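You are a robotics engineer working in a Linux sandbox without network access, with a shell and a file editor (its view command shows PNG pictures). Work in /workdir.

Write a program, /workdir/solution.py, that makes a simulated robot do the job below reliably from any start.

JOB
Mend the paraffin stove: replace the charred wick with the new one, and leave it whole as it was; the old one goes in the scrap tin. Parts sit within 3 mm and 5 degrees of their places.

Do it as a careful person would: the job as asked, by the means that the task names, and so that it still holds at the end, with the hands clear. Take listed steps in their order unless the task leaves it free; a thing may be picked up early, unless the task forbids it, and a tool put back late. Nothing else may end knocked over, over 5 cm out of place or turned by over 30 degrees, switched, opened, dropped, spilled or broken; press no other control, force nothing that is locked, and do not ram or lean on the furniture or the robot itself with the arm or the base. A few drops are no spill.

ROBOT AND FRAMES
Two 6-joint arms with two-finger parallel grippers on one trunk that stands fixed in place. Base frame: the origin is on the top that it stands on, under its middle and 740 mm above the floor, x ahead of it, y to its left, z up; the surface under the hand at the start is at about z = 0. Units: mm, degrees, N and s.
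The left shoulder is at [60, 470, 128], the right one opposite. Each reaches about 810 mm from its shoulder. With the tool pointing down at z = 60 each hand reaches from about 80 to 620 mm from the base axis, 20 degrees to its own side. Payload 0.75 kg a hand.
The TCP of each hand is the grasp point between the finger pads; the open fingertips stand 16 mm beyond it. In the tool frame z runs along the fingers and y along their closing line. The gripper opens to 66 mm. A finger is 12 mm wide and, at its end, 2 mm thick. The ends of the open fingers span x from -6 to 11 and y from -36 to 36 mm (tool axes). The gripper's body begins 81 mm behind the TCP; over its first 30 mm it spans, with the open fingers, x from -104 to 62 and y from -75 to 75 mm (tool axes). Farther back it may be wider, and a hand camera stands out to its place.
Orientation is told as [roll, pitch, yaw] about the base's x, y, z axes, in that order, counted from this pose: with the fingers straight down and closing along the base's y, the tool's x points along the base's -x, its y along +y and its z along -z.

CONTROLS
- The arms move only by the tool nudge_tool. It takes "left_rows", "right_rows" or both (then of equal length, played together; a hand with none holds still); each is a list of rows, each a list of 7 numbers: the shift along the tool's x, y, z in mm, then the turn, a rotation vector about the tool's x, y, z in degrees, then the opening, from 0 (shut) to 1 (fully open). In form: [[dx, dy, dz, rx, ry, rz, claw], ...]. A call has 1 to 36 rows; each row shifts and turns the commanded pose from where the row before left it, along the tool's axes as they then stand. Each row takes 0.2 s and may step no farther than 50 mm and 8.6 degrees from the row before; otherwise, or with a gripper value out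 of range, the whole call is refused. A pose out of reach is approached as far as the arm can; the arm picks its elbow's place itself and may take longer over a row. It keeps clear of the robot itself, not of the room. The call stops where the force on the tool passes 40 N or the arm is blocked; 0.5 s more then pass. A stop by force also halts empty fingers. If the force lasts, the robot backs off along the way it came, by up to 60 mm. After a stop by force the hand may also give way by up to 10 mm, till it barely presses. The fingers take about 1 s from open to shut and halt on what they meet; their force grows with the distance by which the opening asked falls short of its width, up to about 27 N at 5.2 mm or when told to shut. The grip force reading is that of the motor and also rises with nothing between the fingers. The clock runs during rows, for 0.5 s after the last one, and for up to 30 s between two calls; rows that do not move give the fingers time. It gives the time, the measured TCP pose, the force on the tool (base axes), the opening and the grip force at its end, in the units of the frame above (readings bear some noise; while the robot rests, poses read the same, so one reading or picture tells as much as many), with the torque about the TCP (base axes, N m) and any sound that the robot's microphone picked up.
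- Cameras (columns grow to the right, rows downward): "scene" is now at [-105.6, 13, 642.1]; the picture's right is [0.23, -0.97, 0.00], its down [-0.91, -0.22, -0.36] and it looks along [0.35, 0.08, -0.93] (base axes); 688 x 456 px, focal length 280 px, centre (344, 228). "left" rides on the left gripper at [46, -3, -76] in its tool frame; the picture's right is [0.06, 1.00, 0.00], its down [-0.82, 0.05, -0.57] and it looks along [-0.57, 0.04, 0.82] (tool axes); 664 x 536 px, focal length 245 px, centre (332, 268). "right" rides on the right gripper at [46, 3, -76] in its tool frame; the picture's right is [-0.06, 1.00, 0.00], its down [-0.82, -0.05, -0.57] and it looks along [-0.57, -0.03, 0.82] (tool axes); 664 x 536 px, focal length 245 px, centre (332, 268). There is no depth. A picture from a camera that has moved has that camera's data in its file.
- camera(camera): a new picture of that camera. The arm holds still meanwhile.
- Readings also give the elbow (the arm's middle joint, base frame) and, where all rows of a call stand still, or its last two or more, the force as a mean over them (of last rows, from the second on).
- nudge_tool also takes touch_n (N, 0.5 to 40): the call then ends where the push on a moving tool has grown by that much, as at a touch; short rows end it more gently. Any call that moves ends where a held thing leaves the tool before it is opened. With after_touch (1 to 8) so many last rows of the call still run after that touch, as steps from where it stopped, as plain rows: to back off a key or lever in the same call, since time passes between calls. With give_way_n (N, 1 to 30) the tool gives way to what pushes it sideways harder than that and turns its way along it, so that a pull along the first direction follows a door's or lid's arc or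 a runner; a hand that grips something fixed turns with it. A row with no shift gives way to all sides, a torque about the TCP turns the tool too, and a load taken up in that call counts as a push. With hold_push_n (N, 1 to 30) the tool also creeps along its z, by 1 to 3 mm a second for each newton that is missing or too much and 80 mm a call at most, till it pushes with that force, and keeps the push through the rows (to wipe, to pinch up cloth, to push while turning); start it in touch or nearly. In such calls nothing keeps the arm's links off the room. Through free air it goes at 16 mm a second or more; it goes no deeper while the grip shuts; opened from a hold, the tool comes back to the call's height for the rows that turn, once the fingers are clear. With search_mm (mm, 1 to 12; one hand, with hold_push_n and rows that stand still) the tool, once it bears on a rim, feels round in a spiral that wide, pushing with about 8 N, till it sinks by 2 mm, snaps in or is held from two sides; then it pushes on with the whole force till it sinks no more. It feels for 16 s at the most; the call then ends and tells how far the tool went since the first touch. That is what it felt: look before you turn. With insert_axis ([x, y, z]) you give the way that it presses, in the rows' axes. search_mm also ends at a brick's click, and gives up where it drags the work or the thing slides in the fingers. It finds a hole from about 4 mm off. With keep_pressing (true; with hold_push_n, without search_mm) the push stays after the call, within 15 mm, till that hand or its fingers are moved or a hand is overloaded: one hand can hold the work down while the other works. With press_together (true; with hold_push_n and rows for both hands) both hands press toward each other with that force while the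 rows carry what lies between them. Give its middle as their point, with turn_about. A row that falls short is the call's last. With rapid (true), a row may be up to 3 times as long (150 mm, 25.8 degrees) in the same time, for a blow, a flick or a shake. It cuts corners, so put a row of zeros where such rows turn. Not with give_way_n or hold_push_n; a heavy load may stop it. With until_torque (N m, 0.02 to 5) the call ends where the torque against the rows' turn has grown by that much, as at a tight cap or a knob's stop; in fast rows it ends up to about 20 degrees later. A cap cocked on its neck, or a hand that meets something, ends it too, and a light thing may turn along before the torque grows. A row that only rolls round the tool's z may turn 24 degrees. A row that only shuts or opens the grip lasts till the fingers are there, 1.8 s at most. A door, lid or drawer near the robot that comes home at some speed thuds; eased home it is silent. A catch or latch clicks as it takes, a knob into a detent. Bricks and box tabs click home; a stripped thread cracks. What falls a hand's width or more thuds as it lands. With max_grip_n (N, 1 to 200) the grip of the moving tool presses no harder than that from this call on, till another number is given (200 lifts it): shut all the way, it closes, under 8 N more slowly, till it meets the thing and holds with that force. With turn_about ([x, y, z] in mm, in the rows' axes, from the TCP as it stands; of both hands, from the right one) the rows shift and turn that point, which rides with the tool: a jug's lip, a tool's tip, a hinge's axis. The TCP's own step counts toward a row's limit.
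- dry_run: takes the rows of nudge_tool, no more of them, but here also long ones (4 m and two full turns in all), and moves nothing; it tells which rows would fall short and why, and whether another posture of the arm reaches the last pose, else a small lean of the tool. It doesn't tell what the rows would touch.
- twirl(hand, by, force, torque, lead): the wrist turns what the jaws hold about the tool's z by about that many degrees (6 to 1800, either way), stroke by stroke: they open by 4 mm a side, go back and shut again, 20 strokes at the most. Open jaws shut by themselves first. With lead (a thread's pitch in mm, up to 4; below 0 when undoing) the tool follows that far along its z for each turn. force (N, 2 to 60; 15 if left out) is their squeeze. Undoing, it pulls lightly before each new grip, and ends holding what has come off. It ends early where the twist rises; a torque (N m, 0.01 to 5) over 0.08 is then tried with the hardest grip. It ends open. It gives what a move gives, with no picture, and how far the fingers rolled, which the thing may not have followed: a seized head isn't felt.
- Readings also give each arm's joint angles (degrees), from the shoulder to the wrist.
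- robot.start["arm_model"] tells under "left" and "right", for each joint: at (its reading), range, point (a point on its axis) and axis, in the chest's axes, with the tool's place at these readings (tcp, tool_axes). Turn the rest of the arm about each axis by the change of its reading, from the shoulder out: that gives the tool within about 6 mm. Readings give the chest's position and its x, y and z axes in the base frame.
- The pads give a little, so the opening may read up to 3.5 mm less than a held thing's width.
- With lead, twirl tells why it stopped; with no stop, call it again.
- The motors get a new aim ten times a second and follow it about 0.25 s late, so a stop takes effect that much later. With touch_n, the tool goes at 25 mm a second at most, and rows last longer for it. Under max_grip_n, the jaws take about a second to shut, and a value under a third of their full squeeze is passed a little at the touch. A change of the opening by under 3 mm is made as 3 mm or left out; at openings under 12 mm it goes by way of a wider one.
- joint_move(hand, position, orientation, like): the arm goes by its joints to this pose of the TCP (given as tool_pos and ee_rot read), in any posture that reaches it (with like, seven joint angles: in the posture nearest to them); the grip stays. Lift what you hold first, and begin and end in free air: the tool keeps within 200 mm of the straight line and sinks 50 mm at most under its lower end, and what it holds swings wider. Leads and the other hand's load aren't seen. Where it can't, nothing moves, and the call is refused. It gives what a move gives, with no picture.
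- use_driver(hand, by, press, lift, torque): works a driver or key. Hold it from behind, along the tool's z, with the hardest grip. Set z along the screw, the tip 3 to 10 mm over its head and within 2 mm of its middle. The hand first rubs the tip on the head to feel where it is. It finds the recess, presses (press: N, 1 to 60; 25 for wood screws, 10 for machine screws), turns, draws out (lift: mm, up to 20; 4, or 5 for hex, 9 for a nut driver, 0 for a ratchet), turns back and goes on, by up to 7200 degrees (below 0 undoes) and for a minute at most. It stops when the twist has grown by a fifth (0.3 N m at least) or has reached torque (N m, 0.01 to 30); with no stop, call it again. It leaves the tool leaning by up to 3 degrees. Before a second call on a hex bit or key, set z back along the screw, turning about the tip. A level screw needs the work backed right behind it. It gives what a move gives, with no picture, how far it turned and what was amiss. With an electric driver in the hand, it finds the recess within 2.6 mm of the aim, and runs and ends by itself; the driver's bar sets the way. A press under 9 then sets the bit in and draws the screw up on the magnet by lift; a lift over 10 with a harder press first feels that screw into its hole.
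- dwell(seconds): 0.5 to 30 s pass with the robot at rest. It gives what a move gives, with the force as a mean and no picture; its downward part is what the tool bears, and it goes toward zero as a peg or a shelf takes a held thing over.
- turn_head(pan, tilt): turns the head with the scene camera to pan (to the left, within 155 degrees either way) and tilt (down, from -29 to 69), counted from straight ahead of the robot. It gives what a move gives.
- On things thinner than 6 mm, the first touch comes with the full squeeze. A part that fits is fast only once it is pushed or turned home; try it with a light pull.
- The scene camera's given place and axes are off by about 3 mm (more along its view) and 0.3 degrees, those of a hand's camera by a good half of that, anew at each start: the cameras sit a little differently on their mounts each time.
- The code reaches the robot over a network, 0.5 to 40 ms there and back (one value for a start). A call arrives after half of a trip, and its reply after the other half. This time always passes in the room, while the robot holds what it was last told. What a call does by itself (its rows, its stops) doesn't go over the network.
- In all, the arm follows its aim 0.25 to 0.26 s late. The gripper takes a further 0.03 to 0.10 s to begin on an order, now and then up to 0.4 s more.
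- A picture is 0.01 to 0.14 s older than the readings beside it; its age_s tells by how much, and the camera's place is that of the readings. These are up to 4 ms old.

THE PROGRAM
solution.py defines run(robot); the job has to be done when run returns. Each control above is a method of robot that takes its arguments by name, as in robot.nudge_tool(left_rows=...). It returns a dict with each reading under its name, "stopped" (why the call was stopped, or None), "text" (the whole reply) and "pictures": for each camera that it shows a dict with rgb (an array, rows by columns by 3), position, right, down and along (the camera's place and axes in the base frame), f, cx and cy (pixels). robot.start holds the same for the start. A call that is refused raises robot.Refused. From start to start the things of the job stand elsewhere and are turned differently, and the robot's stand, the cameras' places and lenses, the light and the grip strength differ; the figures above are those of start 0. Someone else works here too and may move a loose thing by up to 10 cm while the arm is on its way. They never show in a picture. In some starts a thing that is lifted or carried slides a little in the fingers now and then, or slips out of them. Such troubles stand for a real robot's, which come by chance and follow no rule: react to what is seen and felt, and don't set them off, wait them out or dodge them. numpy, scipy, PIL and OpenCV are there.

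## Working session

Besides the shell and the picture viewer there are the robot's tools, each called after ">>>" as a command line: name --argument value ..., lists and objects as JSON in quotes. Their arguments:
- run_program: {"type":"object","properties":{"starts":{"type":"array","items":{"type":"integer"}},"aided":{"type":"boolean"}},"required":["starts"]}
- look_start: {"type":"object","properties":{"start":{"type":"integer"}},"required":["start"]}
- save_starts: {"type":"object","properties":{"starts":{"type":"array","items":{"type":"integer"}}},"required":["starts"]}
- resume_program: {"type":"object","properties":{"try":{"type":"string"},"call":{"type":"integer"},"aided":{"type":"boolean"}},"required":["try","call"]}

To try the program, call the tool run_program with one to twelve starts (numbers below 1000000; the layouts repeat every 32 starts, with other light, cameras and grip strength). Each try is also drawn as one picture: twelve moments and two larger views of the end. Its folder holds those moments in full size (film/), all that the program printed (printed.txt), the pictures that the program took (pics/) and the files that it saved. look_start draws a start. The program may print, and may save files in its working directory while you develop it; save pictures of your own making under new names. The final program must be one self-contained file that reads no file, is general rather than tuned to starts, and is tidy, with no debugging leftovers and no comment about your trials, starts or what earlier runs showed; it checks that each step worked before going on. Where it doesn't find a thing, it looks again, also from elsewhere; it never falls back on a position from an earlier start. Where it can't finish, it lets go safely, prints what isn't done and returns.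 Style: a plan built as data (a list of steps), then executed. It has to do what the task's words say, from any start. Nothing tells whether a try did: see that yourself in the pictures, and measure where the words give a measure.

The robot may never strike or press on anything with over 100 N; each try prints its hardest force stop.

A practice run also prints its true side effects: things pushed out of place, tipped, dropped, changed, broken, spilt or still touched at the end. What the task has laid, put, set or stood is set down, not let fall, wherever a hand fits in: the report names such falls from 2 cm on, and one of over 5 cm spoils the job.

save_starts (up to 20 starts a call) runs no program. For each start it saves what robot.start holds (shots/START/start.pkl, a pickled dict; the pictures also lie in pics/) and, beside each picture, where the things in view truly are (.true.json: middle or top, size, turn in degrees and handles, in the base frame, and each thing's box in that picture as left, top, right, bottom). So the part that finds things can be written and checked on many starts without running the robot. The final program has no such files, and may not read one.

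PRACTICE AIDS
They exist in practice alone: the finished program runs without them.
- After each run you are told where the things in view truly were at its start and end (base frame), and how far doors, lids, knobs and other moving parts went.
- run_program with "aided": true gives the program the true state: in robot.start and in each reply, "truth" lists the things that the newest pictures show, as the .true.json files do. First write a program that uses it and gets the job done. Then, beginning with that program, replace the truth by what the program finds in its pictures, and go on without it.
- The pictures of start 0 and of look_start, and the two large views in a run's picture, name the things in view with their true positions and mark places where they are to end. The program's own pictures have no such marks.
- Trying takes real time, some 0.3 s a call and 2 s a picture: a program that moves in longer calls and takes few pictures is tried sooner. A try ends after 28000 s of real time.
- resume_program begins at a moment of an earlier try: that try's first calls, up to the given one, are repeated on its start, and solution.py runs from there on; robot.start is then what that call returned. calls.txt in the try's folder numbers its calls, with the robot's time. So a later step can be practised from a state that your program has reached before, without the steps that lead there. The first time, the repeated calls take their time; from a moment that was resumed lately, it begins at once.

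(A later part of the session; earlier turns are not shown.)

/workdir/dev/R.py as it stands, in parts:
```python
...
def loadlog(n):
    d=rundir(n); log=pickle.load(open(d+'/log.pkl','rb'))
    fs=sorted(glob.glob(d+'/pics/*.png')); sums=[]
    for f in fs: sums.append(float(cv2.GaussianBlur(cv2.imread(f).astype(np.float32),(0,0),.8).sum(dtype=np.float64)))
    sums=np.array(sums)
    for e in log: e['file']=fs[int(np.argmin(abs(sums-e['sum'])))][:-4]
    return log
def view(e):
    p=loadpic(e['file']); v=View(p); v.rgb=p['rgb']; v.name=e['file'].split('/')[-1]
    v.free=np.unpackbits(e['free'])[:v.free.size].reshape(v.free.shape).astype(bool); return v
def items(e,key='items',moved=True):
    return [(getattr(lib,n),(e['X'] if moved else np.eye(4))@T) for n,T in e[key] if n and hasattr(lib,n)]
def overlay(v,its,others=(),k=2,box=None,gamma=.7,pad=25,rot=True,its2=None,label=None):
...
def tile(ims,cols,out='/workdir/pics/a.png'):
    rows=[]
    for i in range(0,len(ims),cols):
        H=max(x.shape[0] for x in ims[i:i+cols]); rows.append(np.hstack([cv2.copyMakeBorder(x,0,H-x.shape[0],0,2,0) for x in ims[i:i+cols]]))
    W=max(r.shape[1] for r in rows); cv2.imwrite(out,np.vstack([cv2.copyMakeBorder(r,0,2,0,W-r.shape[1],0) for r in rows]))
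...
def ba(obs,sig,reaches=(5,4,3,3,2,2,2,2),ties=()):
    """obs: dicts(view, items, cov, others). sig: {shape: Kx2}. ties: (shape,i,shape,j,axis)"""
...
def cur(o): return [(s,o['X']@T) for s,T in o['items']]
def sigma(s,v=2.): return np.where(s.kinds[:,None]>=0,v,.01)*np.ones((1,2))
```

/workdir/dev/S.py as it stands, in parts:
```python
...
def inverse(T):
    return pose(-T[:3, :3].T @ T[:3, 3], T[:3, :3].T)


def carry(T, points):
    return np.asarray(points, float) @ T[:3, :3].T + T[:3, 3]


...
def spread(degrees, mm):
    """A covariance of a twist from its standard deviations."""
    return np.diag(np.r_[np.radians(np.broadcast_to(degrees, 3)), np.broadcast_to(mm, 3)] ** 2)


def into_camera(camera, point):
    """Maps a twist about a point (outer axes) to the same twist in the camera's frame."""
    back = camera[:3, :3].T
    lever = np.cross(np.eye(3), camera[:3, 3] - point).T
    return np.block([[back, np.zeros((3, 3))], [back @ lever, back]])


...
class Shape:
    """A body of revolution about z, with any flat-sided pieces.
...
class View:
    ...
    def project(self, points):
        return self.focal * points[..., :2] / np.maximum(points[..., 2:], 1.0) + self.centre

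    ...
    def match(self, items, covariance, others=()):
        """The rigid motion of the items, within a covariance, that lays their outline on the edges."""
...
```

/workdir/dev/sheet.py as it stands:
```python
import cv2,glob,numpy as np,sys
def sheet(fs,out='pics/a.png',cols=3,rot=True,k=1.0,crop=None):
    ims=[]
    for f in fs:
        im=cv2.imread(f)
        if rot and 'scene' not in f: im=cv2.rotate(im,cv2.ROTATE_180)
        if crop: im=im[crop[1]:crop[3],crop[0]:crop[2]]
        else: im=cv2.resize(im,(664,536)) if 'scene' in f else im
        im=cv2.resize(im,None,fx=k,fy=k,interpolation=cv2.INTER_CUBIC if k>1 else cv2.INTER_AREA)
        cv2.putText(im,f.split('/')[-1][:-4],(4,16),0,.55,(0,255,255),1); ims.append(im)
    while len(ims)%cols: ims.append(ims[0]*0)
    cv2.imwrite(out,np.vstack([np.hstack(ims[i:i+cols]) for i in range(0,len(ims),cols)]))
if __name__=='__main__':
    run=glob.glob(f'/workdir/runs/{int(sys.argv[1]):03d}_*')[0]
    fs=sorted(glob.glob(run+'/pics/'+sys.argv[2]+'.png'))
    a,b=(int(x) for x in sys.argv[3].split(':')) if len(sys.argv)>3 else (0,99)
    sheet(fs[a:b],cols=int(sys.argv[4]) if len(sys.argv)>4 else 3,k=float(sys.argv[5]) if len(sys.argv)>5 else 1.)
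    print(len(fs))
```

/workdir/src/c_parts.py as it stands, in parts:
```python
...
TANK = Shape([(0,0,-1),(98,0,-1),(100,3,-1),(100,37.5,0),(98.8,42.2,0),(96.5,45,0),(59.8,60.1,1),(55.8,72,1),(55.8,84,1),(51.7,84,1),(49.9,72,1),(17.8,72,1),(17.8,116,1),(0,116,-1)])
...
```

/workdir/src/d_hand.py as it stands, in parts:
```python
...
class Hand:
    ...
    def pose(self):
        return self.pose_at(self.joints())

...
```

```bash
cd /workdir; grep -v "  v right" runs/010_start1/printed.txt | cut -c1-260 | head -110; ls runs/010_start1/pics | grep png | tr '\n' ' '
```

```text
      m0 (2, 'left') None sc 0.95 n 142 sur 1.6 rot 0.1 d [-0.95 -1.11 -0.52]
      m1 (3, 'right') None sc 0.92 n 143 sur 1.8 rot 0.2 d [ 0.04 -0.99  0.31]
      m2 (5, 'left') TANK+WICK+COLLA+INNER+OUTER+SPREA sc 0.86 n 580 sur 2.4 rot 3.5 d [  2.28 -12.01  -7.7 ]
      m3 (7, 'right') TANK+WICK+COLLA+INNER+OUTER+SPREA sc 0.78 n 560 sur 2.2 rot 2.6 d [10.57 10.62 10.52]
===== spreader
      m4 (9, 'right') TANK+WICK+COLLA+INNER+OUTER+SPREA sc 0.79 n 540 sur 1.1 rot 0.3 d [ 1.77  0.49 -1.85]
      m5 (17, 'right') TANK+WICK+COLLA+INNER+OUTER+SPREA sc 0.81 n 377 sur 1.6 rot 0.1 d [-0.24 -0.63 -1.23]
      m6 (19, 'right') TANK+WICK+COLLA+INNER+OUTER+SPREA sc 0.80 n 482 sur 1.2 rot 0.1 d [-0.39 -0.86 -0.22]
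26  right p [168.91  48.29 222.6 ] lag [-0.66  0.31  1.21] F [-2.4, -7.8, -3.2] gap 34.6 0.0
[169.59  48.07 221.41]
27 closed right p [169.51  48.7  224.28] lag [0.6  0.41 1.68] F [-1.3, -9.1, 0.9] gap 12.6 32.7
      m7 (30, 'right') SPREA sc 0.86 n 150 sur 0.1 rot 0.4 d [ 0.29  0.01 -0.08]
      m8 (30, 'right') TANK+WICK+COLLA+INNER+OUTER sc 0.59 n 421 sur 0.7 rot 0.0 d [-0.13  0.55 -0.26]
load [170.27  50.93 215.99] [-0.32 -0.65 57.3 ]
      m9 (32, 'left') TANK+WICK+COLLA+INNER+OUTER sc 0.83 n 570 sur 2.3 rot 0.1 d [-0.44  1.82 -0.39]
{'name': 'new wick', 'centre': [156.0, 242.0, 26.0], 'size': [45.0, 45.0, 52.0], 'yaw': 136.0, 'tilt': 0, 'foot_top_z': [0.0, 52.0]}
{'name': 'wick collar', 'centre': [170.0, 50.0, 100.0], 'size': [59.0, 59.0, 56.0], 'yaw': -90.0, 'tilt': 0, 'foot_top_z': [72.0, 129.0]}
{'name': 'inner flame tube', 'centre': [170.0, 50.0, 156.0], 'size': [36.0, 36.0, 80.0], 'yaw': -90.0, 'tilt': 0, 'foot_top_z': [116.0, 196.0]}
{'name': 'outer flame tube', 'centre': [170.0, 50.0, 145.0], 'size': [60.0, 60.0, 86.0], 'yaw': -90.0, 'tilt': 0, 'foot_top_z': [102.0, 188.0]}
{'name': 'flame spreader', 'centre': [170.0, 51.0, 233.0], 'size': [57.0, 57.0, 33.0], 'yaw': -90.0, 'tilt': 0, 'foot_top_z': [217.0, 250.0]}
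{'name': 'stove drum', 'centre': [337.0, -91.0, 86.0], 'size': [98.0, 98.0, 172.0], 'yaw': -83.0, 'tilt': 0, 'foot_top_z': [0.0, 172.0]}
{'name': 'pan support', 'centre': [427.0, -374.0, 17.0], 'size': [126.0, 126.0, 34.0], 'yaw': -125.0, 'tilt': 0, 'foot_top_z': [0.0, 34.0]}
{'name': 'stove scrap', 'top': [29.0, -195.0, 4.0], 'size': [114.0, 94.0], 'yaw': -68.0}
{'name': 'paraffin stove', 'centre': [170.0, 41.0, 58.0], 'size': [218.0, 200.0, 116.0], 'yaw': -90.0, 'tilt': 0, 'foot_top_z': [0.0, 116.0]}
{'name': 'leaflet', 'centre': [463.0, 246.0, 133.0], 'size': [420.0, 193.0, 265.0], 'yaw': -91.0, 'tilt': 0, 'foot_top_z': [0.0, 265.0]}
{'name': 'scrap tin', 'centre': [29.0, -195.0, 15.0], 'size': [120.0, 100.0, 30.0], 'yaw': -68.0, 'tilt': 0, 'foot_top_z': [0.0, 30.0]}
      m10 (34, 'left') TANK+WICK+COLLA+INNER+OUTER sc 0.79 n 660 sur 2.4 rot 0.3 d [ 1.62 -1.39  0.22]
      m11 (40, 'right') SPREA sc 0.85 n 148 sur 0.0 rot 0.4 d [ 0.1  -0.05 -0.08]
46 open right p [ 300.61 -228.94   32.78] lag [1.36 2.97 0.58] F [3.2, 0.0, 6.6] gap 34.6 0.0
      m12 (48, 'right') SPREA sc 0.81 n 168 sur 1.2 rot 0.2 d [-0.47  1.48 -1.38]
[ 302.89 -226.23    0.  ]
      m13 (51, 'left') TANK+WICK+COLLA+INNER+OUTER sc 0.84 n 621 sur 1.3 rot 0.3 d [-0.07  0.3  -1.55]
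      m14 (53, 'left') TANK+WICK+COLLA+INNER+OUTER sc 0.84 n 599 sur 1.2 rot 0.2 d [ 1.71 -1.03  0.43]
===== outer
      m15 (55, 'right') TANK+WICK+COLLA+INNER+OUTER sc 0.75 n 668 sur 0.4 rot 0.2 d [ 1.12 -0.06  0.93]
      m16 (63, 'right') TANK+WICK+COLLA+INNER+OUTER sc 0.74 n 570 sur 2.9 rot 0.3 d [-1.14 -1.22 -2.01]
      m17 (65, 'right') TANK+WICK+COLLA+INNER+OUTER sc 0.75 n 755 sur 1.1 rot 0.1 d [-0.31 -0.67  0.73]
72  right p [169.76  48.87 176.97] lag [0.19 0.87 1.59] F [-2.5, -8.7, -2.5] gap 65.5 0.1
[169.59  48.07 175.41]
73 closed right p [170.52  48.46 177.46] lag [ 0.76 -0.41  0.49] F [-0.8, -5.7, -0.3] gap 57.8 32.5
      m18 (82, 'right') OUTER sc 0.71 n 314 sur 0.3 rot 0.1 d [-0.73  0.33 -0.77]
      m19 (82, 'right') TANK+WICK+COLLA+INNER sc 0.43 n 259 sur 0.3 rot 0.1 d [0.67 0.25 0.02]
load [171.37  50.86 214.64] [-0.01 -0.15 57.3 ]
      m20 (84, 'left') TANK+WICK+COLLA+INNER sc 0.76 n 584 sur 1.1 rot 0.2 d [-0.27  1.45 -0.59]
{'name': 'charred wick', 'centre': [170.0, 50.0, 98.0], 'size': [45.0, 45.0, 52.0], 'yaw': -90.0, 'tilt': 0, 'foot_top_z': [72.0, 124.0]}
      m21 (86, 'left') TANK+WICK+COLLA+INNER sc 0.78 n 675 sur 1.1 rot 0.2 d [-0.07 -1.12  0.32]
      m22 (97, 'right') OUTER sc 0.73 n 313 sur 0.0 rot 0.0 d [ 0.04 -0.02 -0.06]
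103 open right p [ 328.45 -331.76   68.42] lag [-0.37 -1.16 -1.16] F [1.2, -1.1, 3.3] gap 66.1 0.0
      m23 (105, 'right') OUTER sc 0.88 n 257 sur 2.6 rot 0.2 d [ 0.71  1.39 -3.46]
[ 332.27 -329.18    0.01]
      m24 (108, 'left') TANK+WICK+COLLA+INNER sc 0.79 n 617 sur 0.8 rot 0.2 d [-0.12  0.42 -1.  ]
      m25 (110, 'left') TANK+WICK+COLLA+INNER sc 0.80 n 652 sur 0.5 rot 0.2 d [ 0.39 -0.27  0.68]
===== inner
      m26 (112, 'right') TANK+WICK+COLLA+INNER sc 0.71 n 645 sur 0.5 rot 0.1 d [-0.31 -0.98  0.12]
      m27 (120, 'right') TANK+WICK+COLLA+INNER sc 0.68 n 516 sur 0.7 rot 0.1 d [-0.52  0.41 -0.64]
      m28 (122, 'right') TANK+WICK+COLLA+INNER sc 0.67 n 694 sur 1.0 rot 0.1 d [ 0.03 -0.8   0.29]
129  right p [169.55  47.68 190.3 ] lag [-0.02 -0.36 -0.09] F [-1.6, -6.6, -3.5] gap 55.1 0.1
[169.59  48.07 190.41]
130 closed right p [169.78  48.47 192.3 ] lag [0.23 0.8  2.  ] F [0.0, -0.6, 0.9] gap 34.2 33.0
      m29 (134, 'right') INNER sc 0.73 n 187 sur 0.4 rot 0.6 d [-0.33  0.57  1.57]
      m30 (134, 'right') TANK+WICK+COLLA sc 0.51 n 507 sur 0.8 rot 0.1 d [-0.06 -0.07 -0.18]
load [172.44  51.73 148.74] [-0.5  -0.09 57.3 ]
      m31 (136, 'left') TANK+WICK+COLLA sc 0.74 n 642 sur 1.4 rot 0.4 d [ 0.75 -0.16 -1.12]
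      m32 (138, 'left') TANK+WICK+COLLA sc 0.79 n 695 sur 1.2 rot 0.3 d [ 0.57 -0.69  0.46]
      m33 (149, 'right') INNER sc 0.71 n 174 sur 6.0 rot 0.5 d [-0.07 -4.83  1.14]
155 open right p [ 242.25 -256.61   81.64] lag [ 4.63  5.56 10.48] F [0.4, -0.3, -0.4] gap 54.9 0.1
      m34 (157, 'right') INNER sc 0.75 n 164 sur 2.9 rot 0.5 d [-0.46 -1.17 -4.68]
[ 242.27 -255.8     0.06]
      m35 (160, 'left') TANK+WICK+COLLA sc 0.76 n 686 sur 0.6 rot 0.2 d [-0.12  0.16 -0.82]
      m36 (162, 'left') TANK+WICK+COLLA sc 0.80 n 553 sur 6.2 rot 1.2 d [ 4.33 -1.12 -1.46]
===== collar
      m37 (164, 'right') TANK+WICK+COLLA sc 0.67 n 806 sur 0.7 rot 0.1 d [ 0.25 -0.21  1.36]
      m38 (170, 'right') TANK+WICK+COLLA sc 0.58 n 795 sur 3.4 rot 0.3 d [-0.49 -0.75 -0.79]
      m39 (172, 'right') TANK+WICK+COLLA sc 0.55 n 1022 sur 0.4 rot 0.1 d [-0.24  0.05  0.17]
179  right p [169.91  48.2  126.46] lag [0.29 0.16 1.04] F [3.2, 13.5, -1.4] gap 65.9 0.0
[169.59  48.07 125.41]
180 closed right p [168.85  47.8  126.27] lag [-1.07 -0.4  -0.19] F [1.7, 8.8, 0.2] gap 50.6 32.9
      m40 (186, 'right') COLLA sc 0.57 n 351 sur 0.4 rot 1.5 d [ 0.83 -0.55 -0.82]
      m41 (186, 'right') TANK+WICK sc 0.46 n 487 sur 0.2 rot 0.1 d [ 0.26  0.11 -0.43]
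load [167.94  49.94 141.39] [ 0.51  1.2  57.29]
      m42 (188, 'left') TANK+WICK sc 0.76 n 545 sur 0.7 rot 0.3 d [-0.4   0.51 -0.12]
      m43 (190, 'left') TANK+WICK sc 0.78 n 593 sur 0.1 rot 0.1 d [-0.13 -0.01  0.31]
      m44 (200, 'right') COLLA sc 0.56 n 351 sur 0.0 rot 0.3 d [-0.29 -0.04 -0.03]
206 open right p [ 238.82 -173.39   47.7 ] lag [ 0.18 -0.78 -1.54] F [0.6, 0.9, 4.1] gap 66.1 0.0
      m45 (208, 'right') COLLA sc 0.55 n 321 sur 1.7 rot 0.2 d [ 0.43  0.77 -2.71]
[ 241.52 -169.05    0.  ]
      m46 (211, 'left') TANK+WICK sc 0.79 n 570 sur 1.1 rot 0.3 d [-1.96 -0.13 -0.4 ]
      m47 (213, 'left') TANK+WICK sc 0.35 n 462 sur 0.7 rot 0.5 d [-0.4  -0.81 -0.96]
===== wick
      m48 (215, 'right') TANK+WICK sc 0.72 n 639 sur 1.5 rot 0.3 d [ 0.07 -0.81  1.47]
      m49 (223, 'right') TANK+WICK sc 0.69 n 601 sur 2.2 rot 0.3 d [ 0.12 -0.33 -0.36]
      m50 (225, 'right') TANK+WICK sc 0.58 n 774 sur 1.5 rot 0.3 d [-0.44 -0.   -0.25]
231  right p [171.46  47.31 121.42] lag [ 1.89 -0.71 -0.94] F [0.5, 2.6, -7.2] gap 61.9 0.0
[169.59  48.07 122.41]
232 closed right p [170.79  48.61 123.6 ] lag [-0.67  1.3   2.19] F [1.1, 7.2, 1.2] gap 43.9 10.1
      m51 (237, 'right') WICK sc 0.63 n 208 sur 1.3 rot 1.1 d [-0.89 -0.77  2.33]
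      m52 (237, 'right') TANK sc 0.57 n 482 sur 0.2 rot 0.1 d [-0.11  0.16 -0.16]
load [172.67  50.33 127.24] [-0.17 -1.01 57.29]
      m53 (239, 'left') TANK sc 0.81 n 490 sur 8.9 rot 0.8 d [ 5.7   0.92 -0.93]
      m54 (241, 'left') TANK sc 0.78 n 509 sur 7.3 rot 0.6 d [-2.82 -1.5   1.57]
      m55 (252, 'right') WICK sc 0.65 n 207 sur 0.1 rot 0.2 d [ 0.01  0.02 -0.53]
258 open right p [ 398.13 -233.6    47.58] lag [ 0.7  -0.33  0.96] F [-0.1, -0.8, 5.8] gap 61.6 0.0
      m56 (260, 'right') WICK sc 0.79 n 195 sur 0.8 rot 0.4 d [-0.09 -0.75 -0.74]
[ 399.52 -231.97    0.01]
      m57 (263, 'left') TANK sc 0.84 n 514 sur 8.2 rot 0.9 d [-5.07  0.02 -1.86]
      m58 (265, 'left') TANK sc 0.80 n 504 sur 0.5 rot 0.3 d [ 1.08 -0.1  -0.1 ]
cpu 17.983636763
211_scene.png 213_left.png 214_right.png 216_left.png 218_right.png 220_right.png 229_right.png 231_right.png 243_right.png 245_left.png 247_left.png 254_right.png 262_right.png 266_left.png 268_left.png 270_right.png 279_right.png 281_right.png 299_right.png 301_left.png 303_left.png 315_right.png 324_right.png 327_left.png 329_left.png 331_right.png 340_right.png 342_right.png 354_right.png 357_left.png 359_left.png 370_right.png 379_right.png 382_left.png 384_left.png 386_right.png 392_right.png 395_right.png 409_right.png 411_left.png 413_left.png 424_right.png 432_right.png 435_left.png 437_left.png 440_right.png 448_right.png 450_right.png 462_right.png 465_left.png 467_left.png 478_right.png 487_right.png 490_left.png 492_left.png 493_scene.png 
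```

View /workdir/runs/010_start1/film.png

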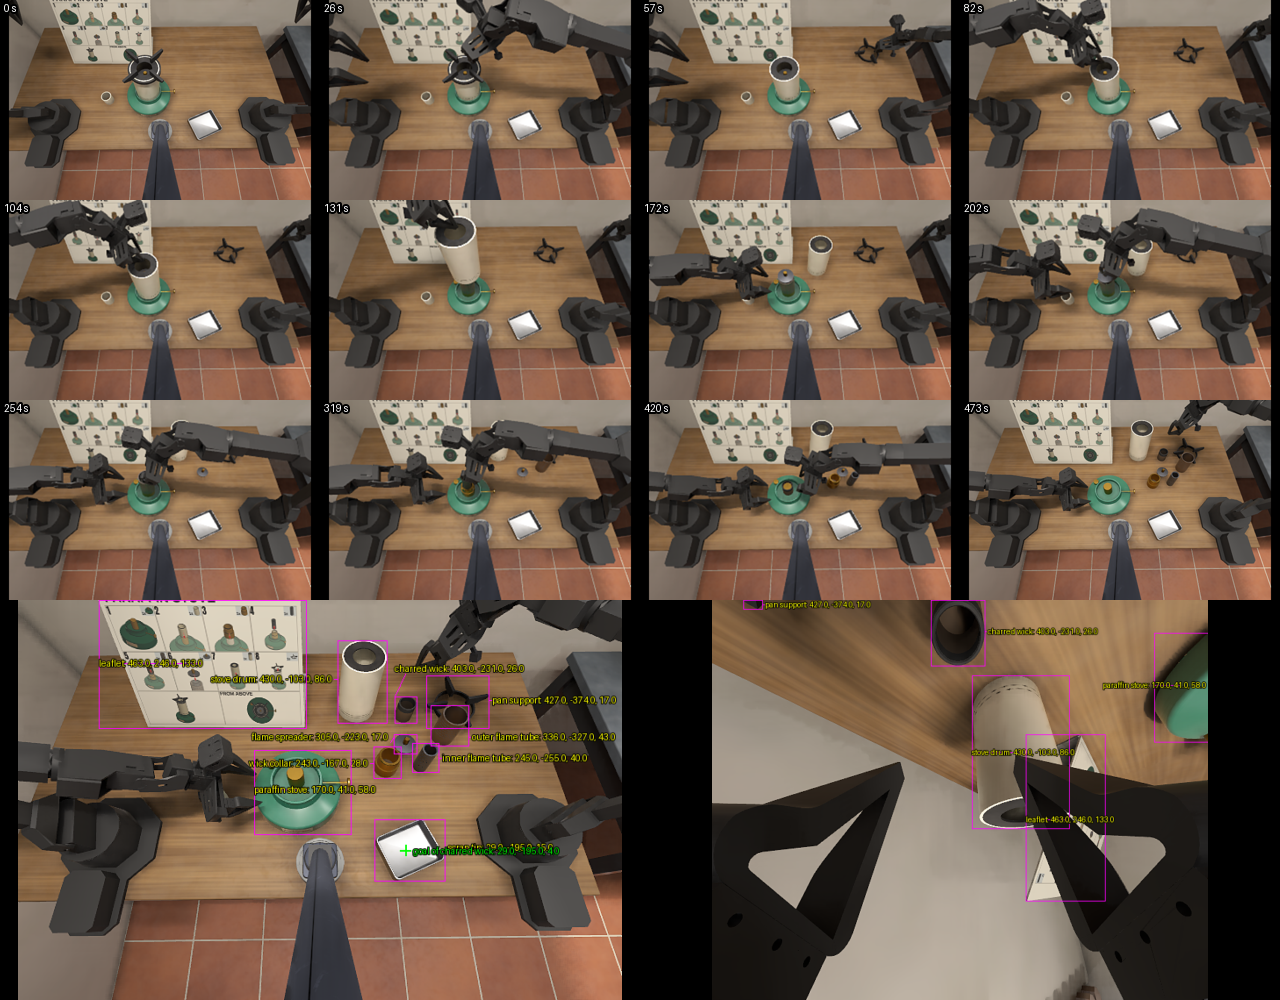

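```bash
cd /workdir && python3 - <<'E'
import sys; sys.path.insert(0,'dev')
from sheet import sheet
d='runs/010_start1/pics/'
sheet([d+n+'.png' for n in '245_left 247_left 266_left 268_left 301_left 303_left 327_left 357_left 359_left 382_left 384_left 411_left 413_left 435_left 465_left 467_left 490_left 492_left'.split()],cols=6,k=1.3,crop=(215,110,465,470))
sheet([d+n+'.png' for n in '243_right 254_right 262_right 299_right 324_right 354_right 379_right 395_right 409_right 432_right 462_right 487_right'.split()],out='pics/b.png',cols=4,k=1.1,crop=(130,176,534,536))
E
```

```text
(no output)
```

View /workdir/pics/a.png

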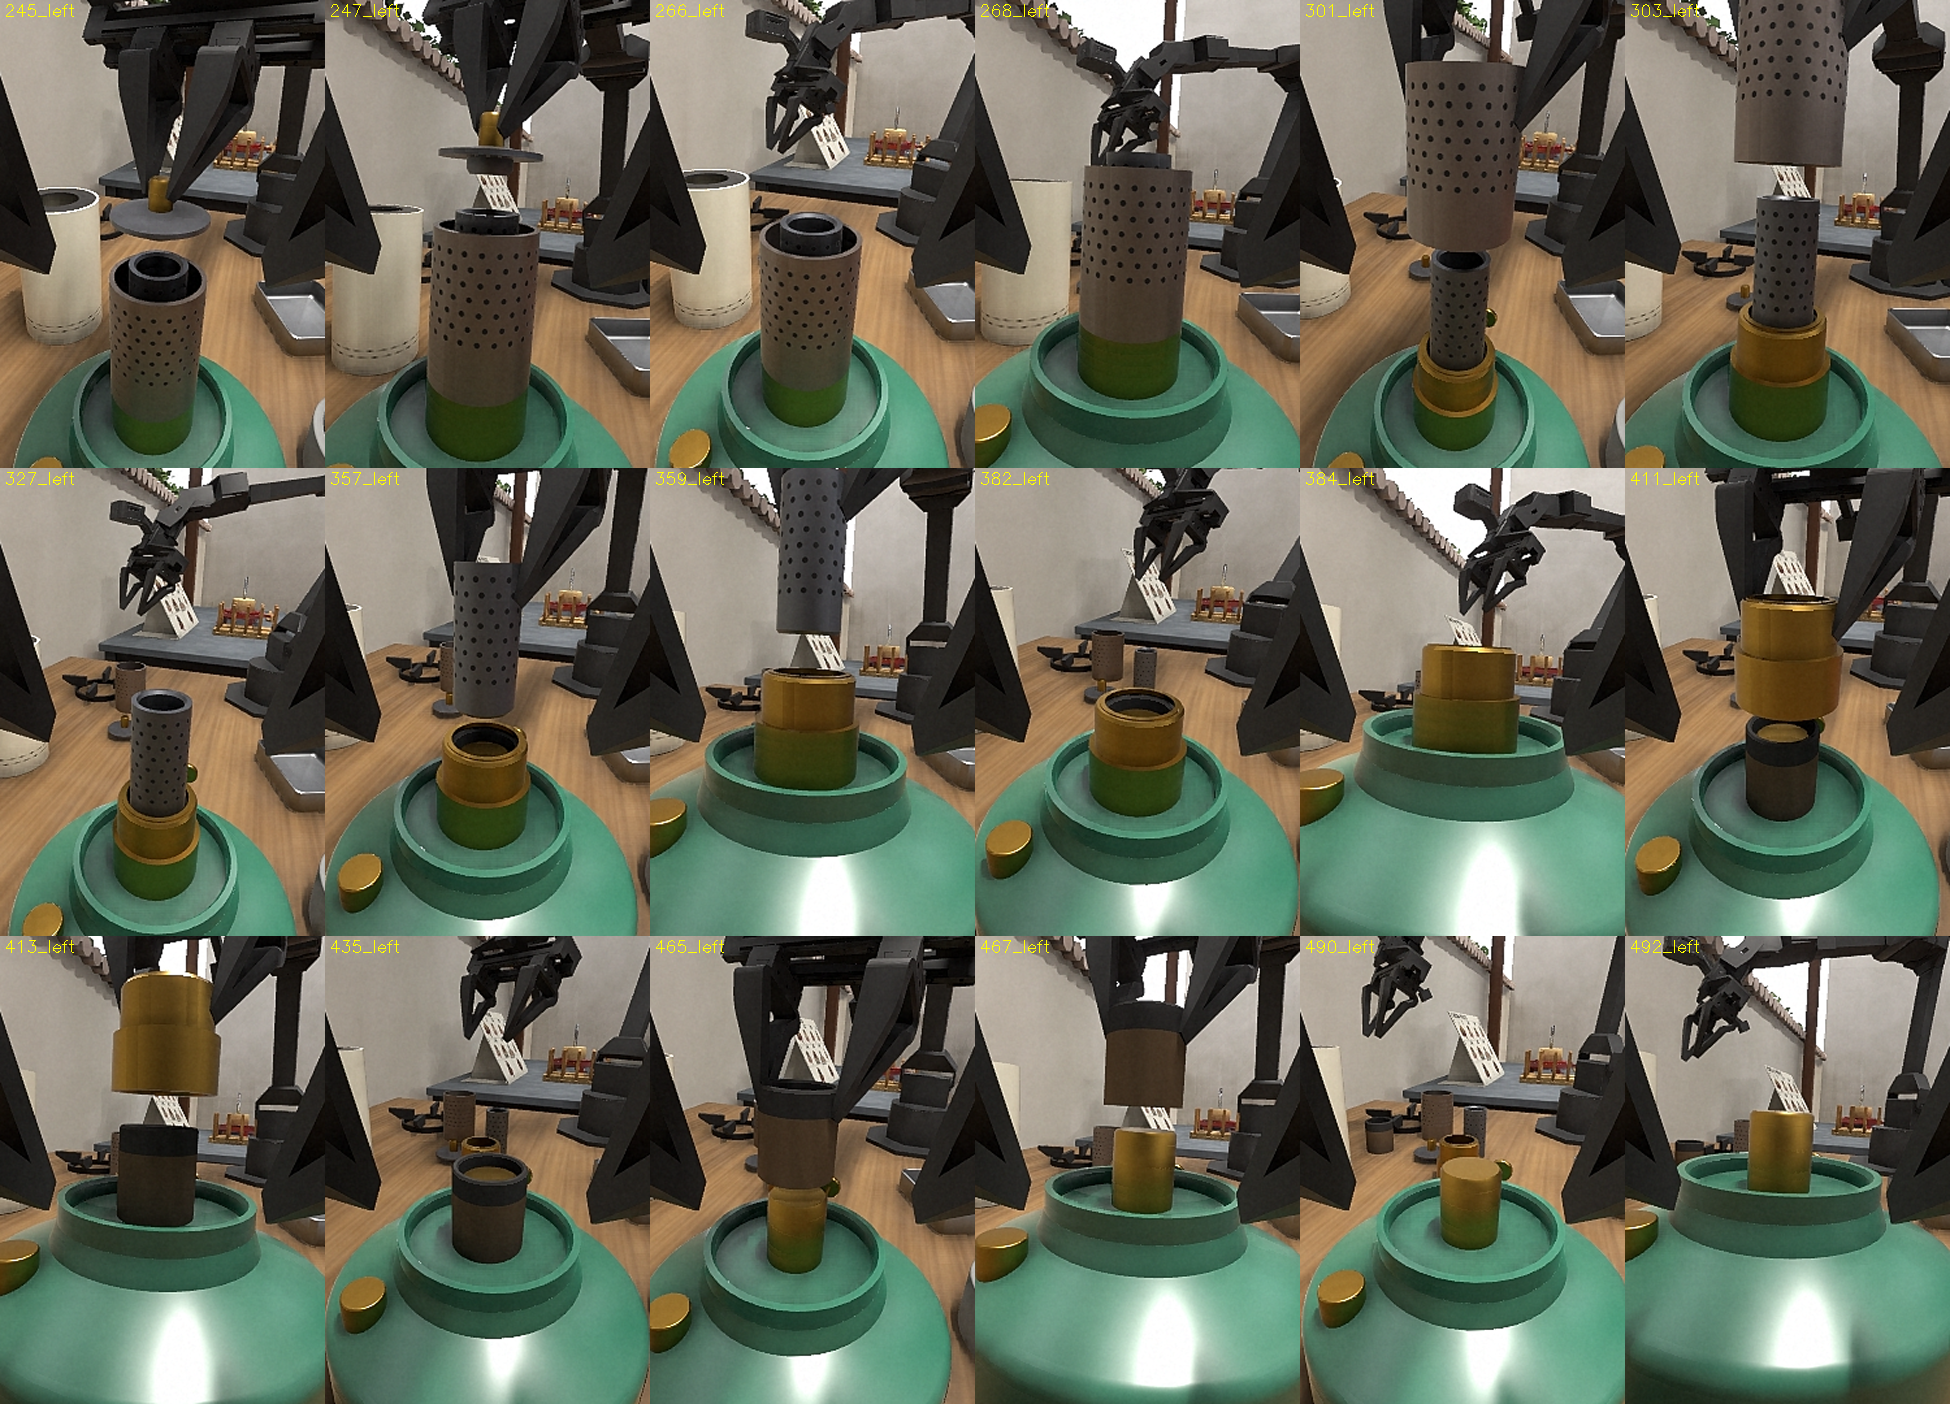

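View /workdir/pics/b.png

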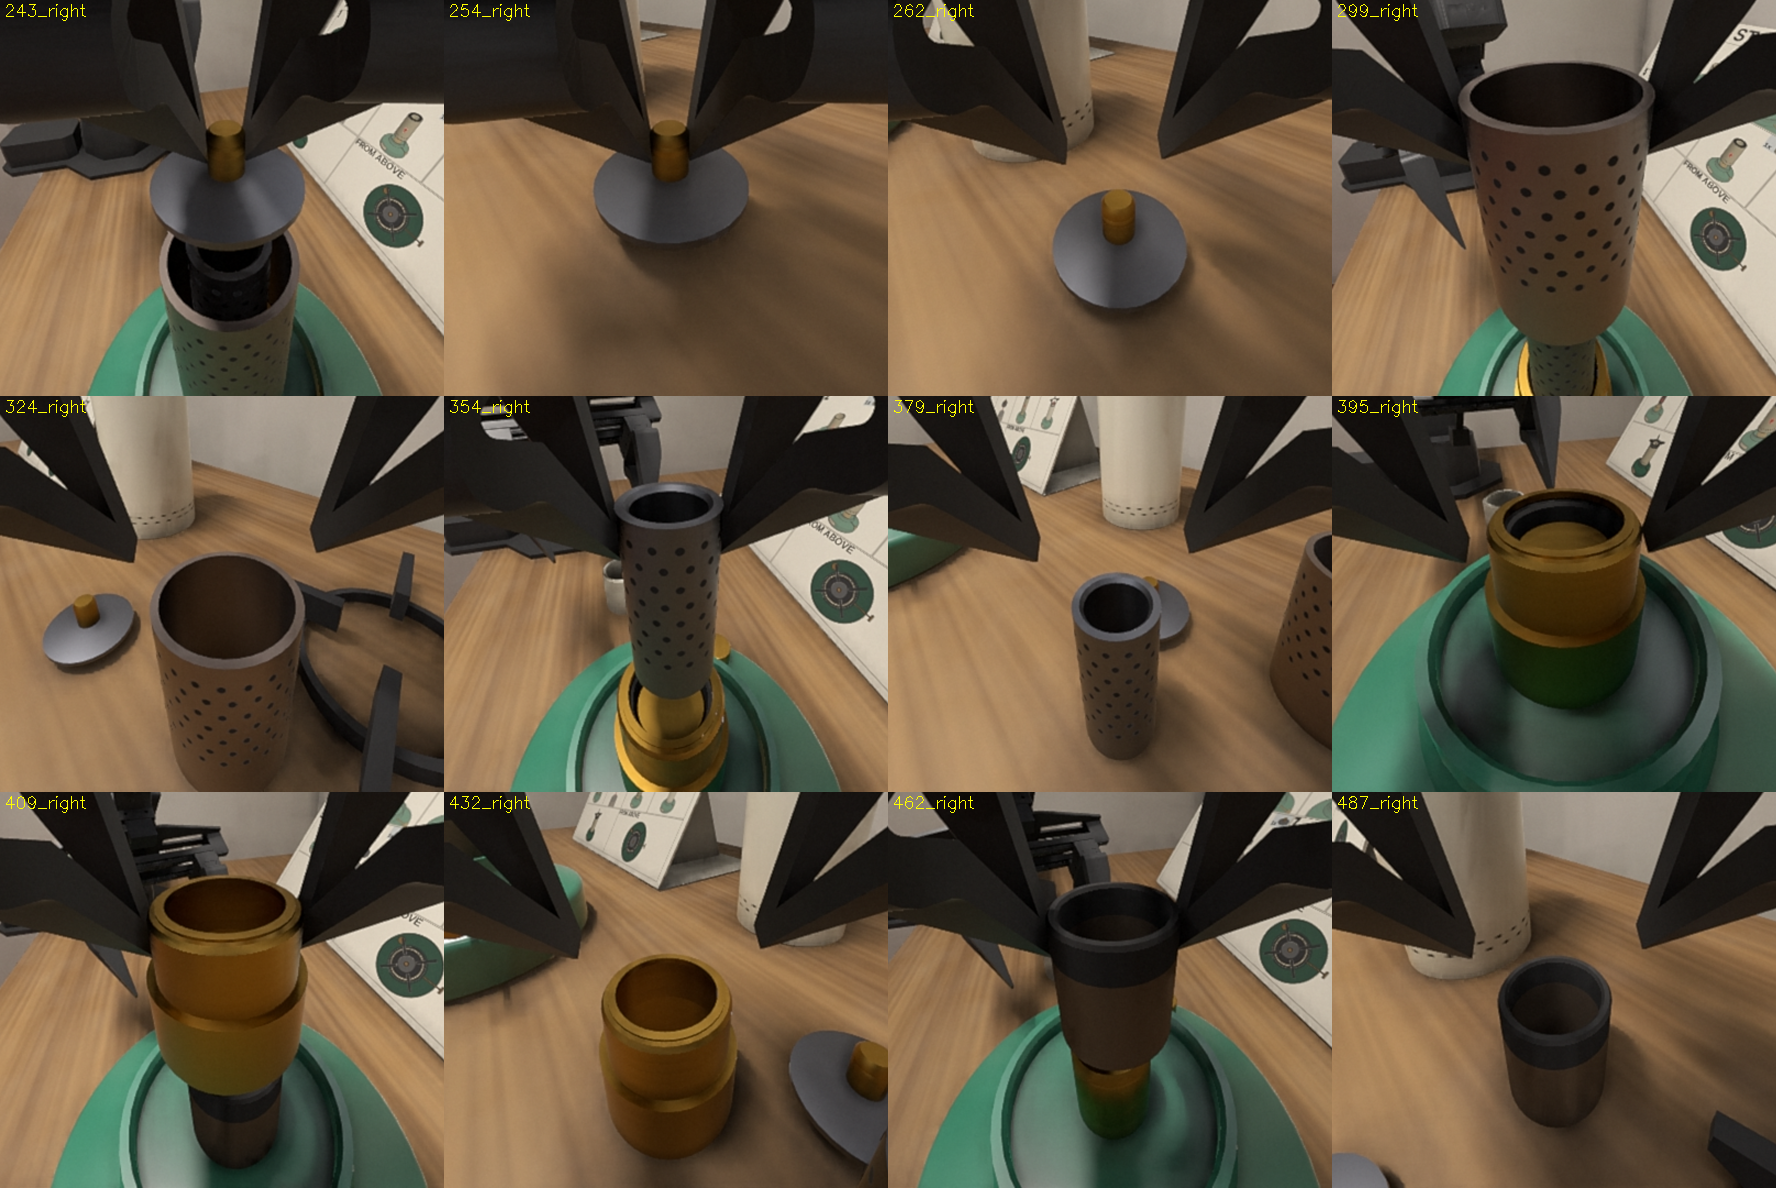

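```bash
cd /workdir/dev && cat > t10.py <<'E'
from R import *
log=loadlog(10); ims=[]
def crop(i,pts,k=5,w=50):
    e=log[i]; v=view(e); T=items(e)[0][1]; uv=v.project(carry(T,pts))
    x0,x1,y0,y1=int(uv[:,0].mean()-w),int(uv[:,0].mean()+w),int(uv[:,1].min()),int(uv[:,1].max())
    im=(255*(v.rgb[y0:y1,x0:x1,::-1]/255.)**.6).astype(np.uint8); return cv2.rotate(cv2.resize(im,None,fx=k,fy=k,interpolation=cv2.INTER_CUBIC),cv2.ROTATE_180)
ims=[crop(10,[[0,0,255],[0,0,180]],4,55),crop(32,[[0,0,165],[0,0,90]],4,55),crop(43,[[0,0,205],[0,0,110]],4,55),crop(54,[[0,0,185],[0,0,80]],4,55),
crop(13,[[0,0,215],[0,0,160]],4,55),crop(35,[[0,0,150],[0,0,60]],4,55),crop(46,[[0,0,140],[0,0,60]],4,55),crop(57,[[0,0,130],[0,0,60]],4,55),
crop(39,[[0,0,145],[0,0,70]],3,80),crop(50,[[0,0,140],[0,0,70]],3,80),crop(28,[[0,0,210],[0,0,160]],3,80)]
tile(ims,4)
E
python3 t10.py
```

```text
(no output)
```

View /workdir/pics/a.png

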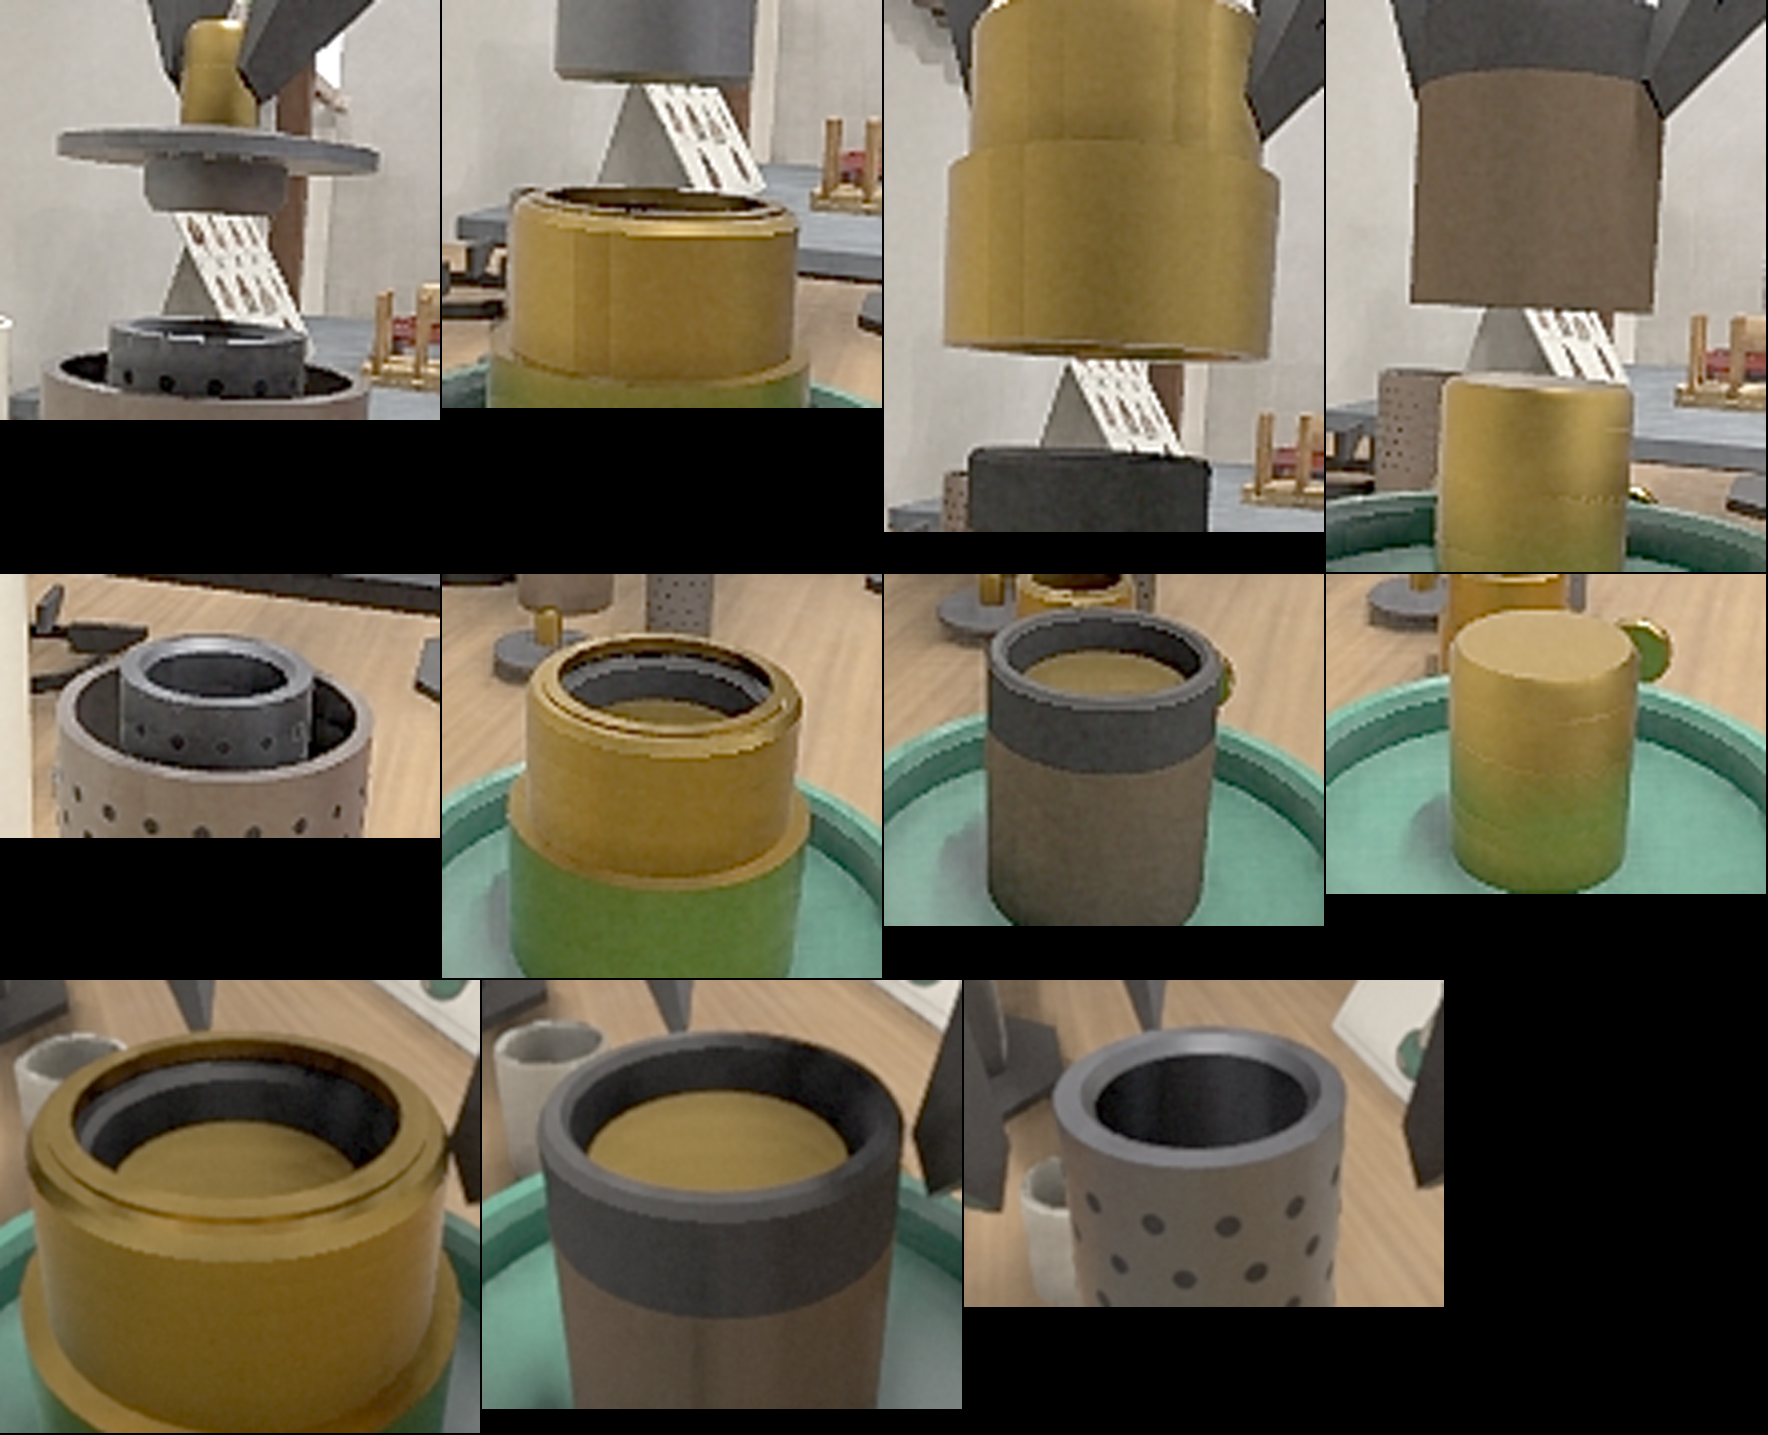

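```bash
cd /workdir/dev && cat > t10.py <<'E'
from R import *
log=loadlog(10); obs=[]
N=dict(TANK=Shape([(0,0,-1),(98,0,-1),(100,3,-1),(100,37.5,0),(98.8,42.2,0),(96.5,45,0),(59.8,60.1,1),(55.8,72,1),(55.8,84,1),(51.7,84,1),(49.9,81.5,1),(49.9,72,1),(17.8,72,1),(17.8,114,0),(16.2,116,1),(0,116,-1)]),
SPREADER = Shape([(0,0,-1),(11,0,1),(12.7,2,1),(12.7,9,-1),(28.25,9,1),(28.25,12,1),(6.8,15.3,1),(6.8,30.4,0),(5.45,33,1),(0,33,-1)]),
OUTER = Shape([(26.4,0,-1),(29.55,0,1),(29.55,86,1),(26.4,86,1),(26.4,0,-1)]),
INNER = Shape([(13.3,0,-1),(16.5,0,1),(17.8,1.5,0),(17.8,80,1),(15.2,80,1),(13.3,78,1),(13.3,0,-1)]),
COLLAR = Shape([(23,0,-1),(29.4,0,1),(29.4,30,1),(25.8,30,1),(25.8,53,1),(23.5,56,1),(20,56.5,1),(20,53,-1),(23,53,-1),(23,0,-1)]),
WICK = Shape([(18.5,0,-1),(22.4,0,1),(22.4,38,1),(22.4,50.5,1),(21,52,1),(18.5,52,1),(18.5,0,-1)]))
for i,e in enumerate(log[2:],2):
    v=view(e); its=[(N[n],e['X']@T) for n,T in e['items']]; oth=[(N[n],T) for n,T in e['others']]
    if e['items'][0][0]=='TANK' and i in (8,19,30,41,52): continue
    cov=spread(.7,2); f=v.match(its,cov,oth); obs.append(dict(view=v,items=its,cov=cov,X=f.motion,others=oth,i=i))
    held={9:('SPREADER',217),10:('SPREADER',217),20:('OUTER',214),21:('OUTER',214),31:('INNER',149),32:('INNER',149),42:('COLLAR',141),43:('COLLAR',141),53:('WICK',127),54:('WICK',127)}
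    if i in held:
        n,z=held[i]; T=f.motion@its[0][1]@pose([0,0,z]); B=into_camera(np.eye(4),T[:3,3]); cov=B@spread(1,2.)@B.T
        g=v.match([(N[n],T)],cov); print(i,n,g.score,carry(inverse(f.motion@its[0][1])@g.motion@T,[0,0,0]))
        obs.append(dict(view=v,items=[(N[n],T)],cov=cov,X=g.motion,i=-i)); obs[-2]['others']=[(N[n],g.motion@T)]
sig={s:sigma(s) for s in N.values()}; TK,SP,OUT,INN,COL,WK=N.values()
sig[TK][3,0]=.05; sig[TK][[11,12,14],1]=.05; sig[COL][1,1]=.05; sig[SP][[1,8],1]=.05; sig[INN][[1,3],1]=.05; sig[OUT][[1,2],1]=.05; sig[WK][[1,4],1]=.05
ba(obs,sig,ties=[(INN,2,INN,3,0),(COL,1,COL,2,0),(COL,3,COL,4,0),(SP,4,SP,5,0),(SP,6,SP,7,0),(OUT,1,OUT,2,0),(WK,1,WK,2,0),(WK,3,WK,2,0),(TK,12,TK,13,0)],reaches=(4,3,3,2,2,2,2))
O={o['i']:o for o in obs}
tile([overlay(O[i]['view'],cur(O[i]),O[i].get('others',()),k=3,box=b) for i,b in ((39,(220,30,440,300)),(50,(220,30,440,300)),(57,(220,100,440,270)),(-10,None),(-32,None),(-43,None),(45,None),(56,None),(34,None))],3)
E
python3 t10.py
```

```text
9 SPREADER 0.8301267668972567 [  0.36   0.28 216.73]
10 SPREADER 0.7176752725971078 [  0.35  -0.06 216.86]
20 OUTER 0.7786666373097664 [  1.73   0.89 214.71]
21 OUTER 0.8113448121525311 [  1.36   1.11 214.33]
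31 INNER 0.744197294205429 [  2.17  -0.28 149.19]
32 INNER 0.8194922650657364 [  1.73  -0.44 149.3 ]
42 COLLAR 0.6833397694827974 [ -1.66   1.5  142.82]
43 COLLAR 0.7258823577539031 [ -1.76   1.25 142.63]
53 WICK 0.6865651177932972 [  2.19  -0.35 129.5 ]
54 WICK 0.7941648550511835 [  2.36  -0.4  129.35]
score 0.7912186196007782
(0.00~0.0,0.00~0.0,-1)[- -]  (98.00~0.0,0.00~0.0,-1)[- -]  (100.00~0.0,3.00~0.0,-1)[- 0.67/288]  (100.03~0.0,38.57~0.2,0)[0.81/516 0.76/54]  (99.17~0.1,41.48~0.2,0)[0.83/1275 0.87/66]  (96.61~0.2,44.93~0.2,0)[0.87/1212 0.16/2]  (59.84~0.0,59.93~0.0,1)[0.89/1933 0.60/68]  (55.82~0.0,71.92~0.1,1)[0.69/1503 0.63/171]  (55.92~0.0,83.90~0.0,1)[0.81/3926 -]  (51.73~0.0,83.90~0.0,1)[0.91/3701 -]  (49.86~0.0,80.79~0.0,1)[0.64/2727 -]  (49.78~0.0,72.06~0.0,1)[0.80/1665 -]  (17.85~0.1,72.01~0.0,1)[0.95/70 0.84/124]  (17.85~0.1,113.10~0.7,0)[0.49/16 0.71/16]  (16.73~0.1,116.01~0.0,1)[0.80/480 -]  (0.00~0.0,116.00~0.0,-1)[- -]
(0.00~0.0,0.00~0.0,-1)[- -]  (10.56~1.8,0.00~0.0,1)[0.98/31 0.94/2]  (11.30~0.4,0.05~0.2,1)[0.96/22 0.73/8]  (12.70~0.0,9.00~0.0,-1)[- -]  (28.33~0.0,8.87~0.1,1)[0.76/478 0.88/20]  (28.33~0.0,12.01~0.1,1)[0.88/875 0.66/16]  (6.82~0.0,15.15~0.1,1)[0.91/122 0.84/106]  (6.82~0.0,30.38~0.3,0)[0.81/22 0.72/18]  (5.48~0.0,33.00~0.0,1)[0.78/191 -]  (0.00~0.0,33.00~0.0,-1)[- -]
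(26.40~0.0,0.00~0.0,-1)[- -]  (29.71~0.0,-0.05~0.0,1)[0.80/564 0.74/988]  (29.71~0.0,86.04~0.0,1)[0.74/1362 -]  (26.40~0.0,86.05~0.0,1)[0.92/1108 -]  (26.40~0.0,0.00~0.0,-1)[- -]
(13.30~0.0,0.00~0.0,-1)[- -]  (15.66~0.6,-0.00~0.0,1)[0.87/52 0.75/4]  (17.92~0.0,1.26~0.3,0)[0.69/102 0.75/814]  (17.92~0.0,79.97~0.0,1)[0.83/1146 0.80/4]  (14.66~0.0,80.18~0.0,1)[0.80/939 -]  (13.30~0.0,77.78~0.0,1)[0.93/469 -]  (13.30~0.0,0.00~0.0,-1)[- -]
(23.00~0.0,0.00~0.0,-1)[- -]  (29.58~0.0,0.02~0.0,1)[0.87/908 0.75/486]  (29.59~0.0,29.82~0.0,1)[0.82/1343 -]  (26.12~0.0,30.07~0.1,1)[0.76/660 0.63/298]  (26.12~0.0,53.44~0.0,1)[0.80/926 0.73/32]  (24.15~0.0,56.17~0.0,1)[0.54/1378 0.92/4]  (20.17~0.0,56.50~0.0,1)[0.93/1142 -]  (20.00~0.0,53.00~0.0,-1)[- -]  (23.00~0.0,53.00~0.0,-1)[- -]  (23.00~0.0,0.00~0.0,-1)[- -]
(18.50~0.0,0.00~0.0,-1)[- -]  (22.43~0.0,0.02~0.0,1)[0.81/344 0.77/362]  (22.43~0.0,38.05~0.0,1)[0.79/436 0.67/105]  (22.43~0.0,50.44~0.0,1)[0.67/518 0.63/20]  (21.42~0.0,51.94~0.0,1)[0.65/981 -]  (18.45~0.0,50.54~0.0,1)[0.70/946 -]  (18.50~0.0,0.00~0.0,-1)[- -]
```

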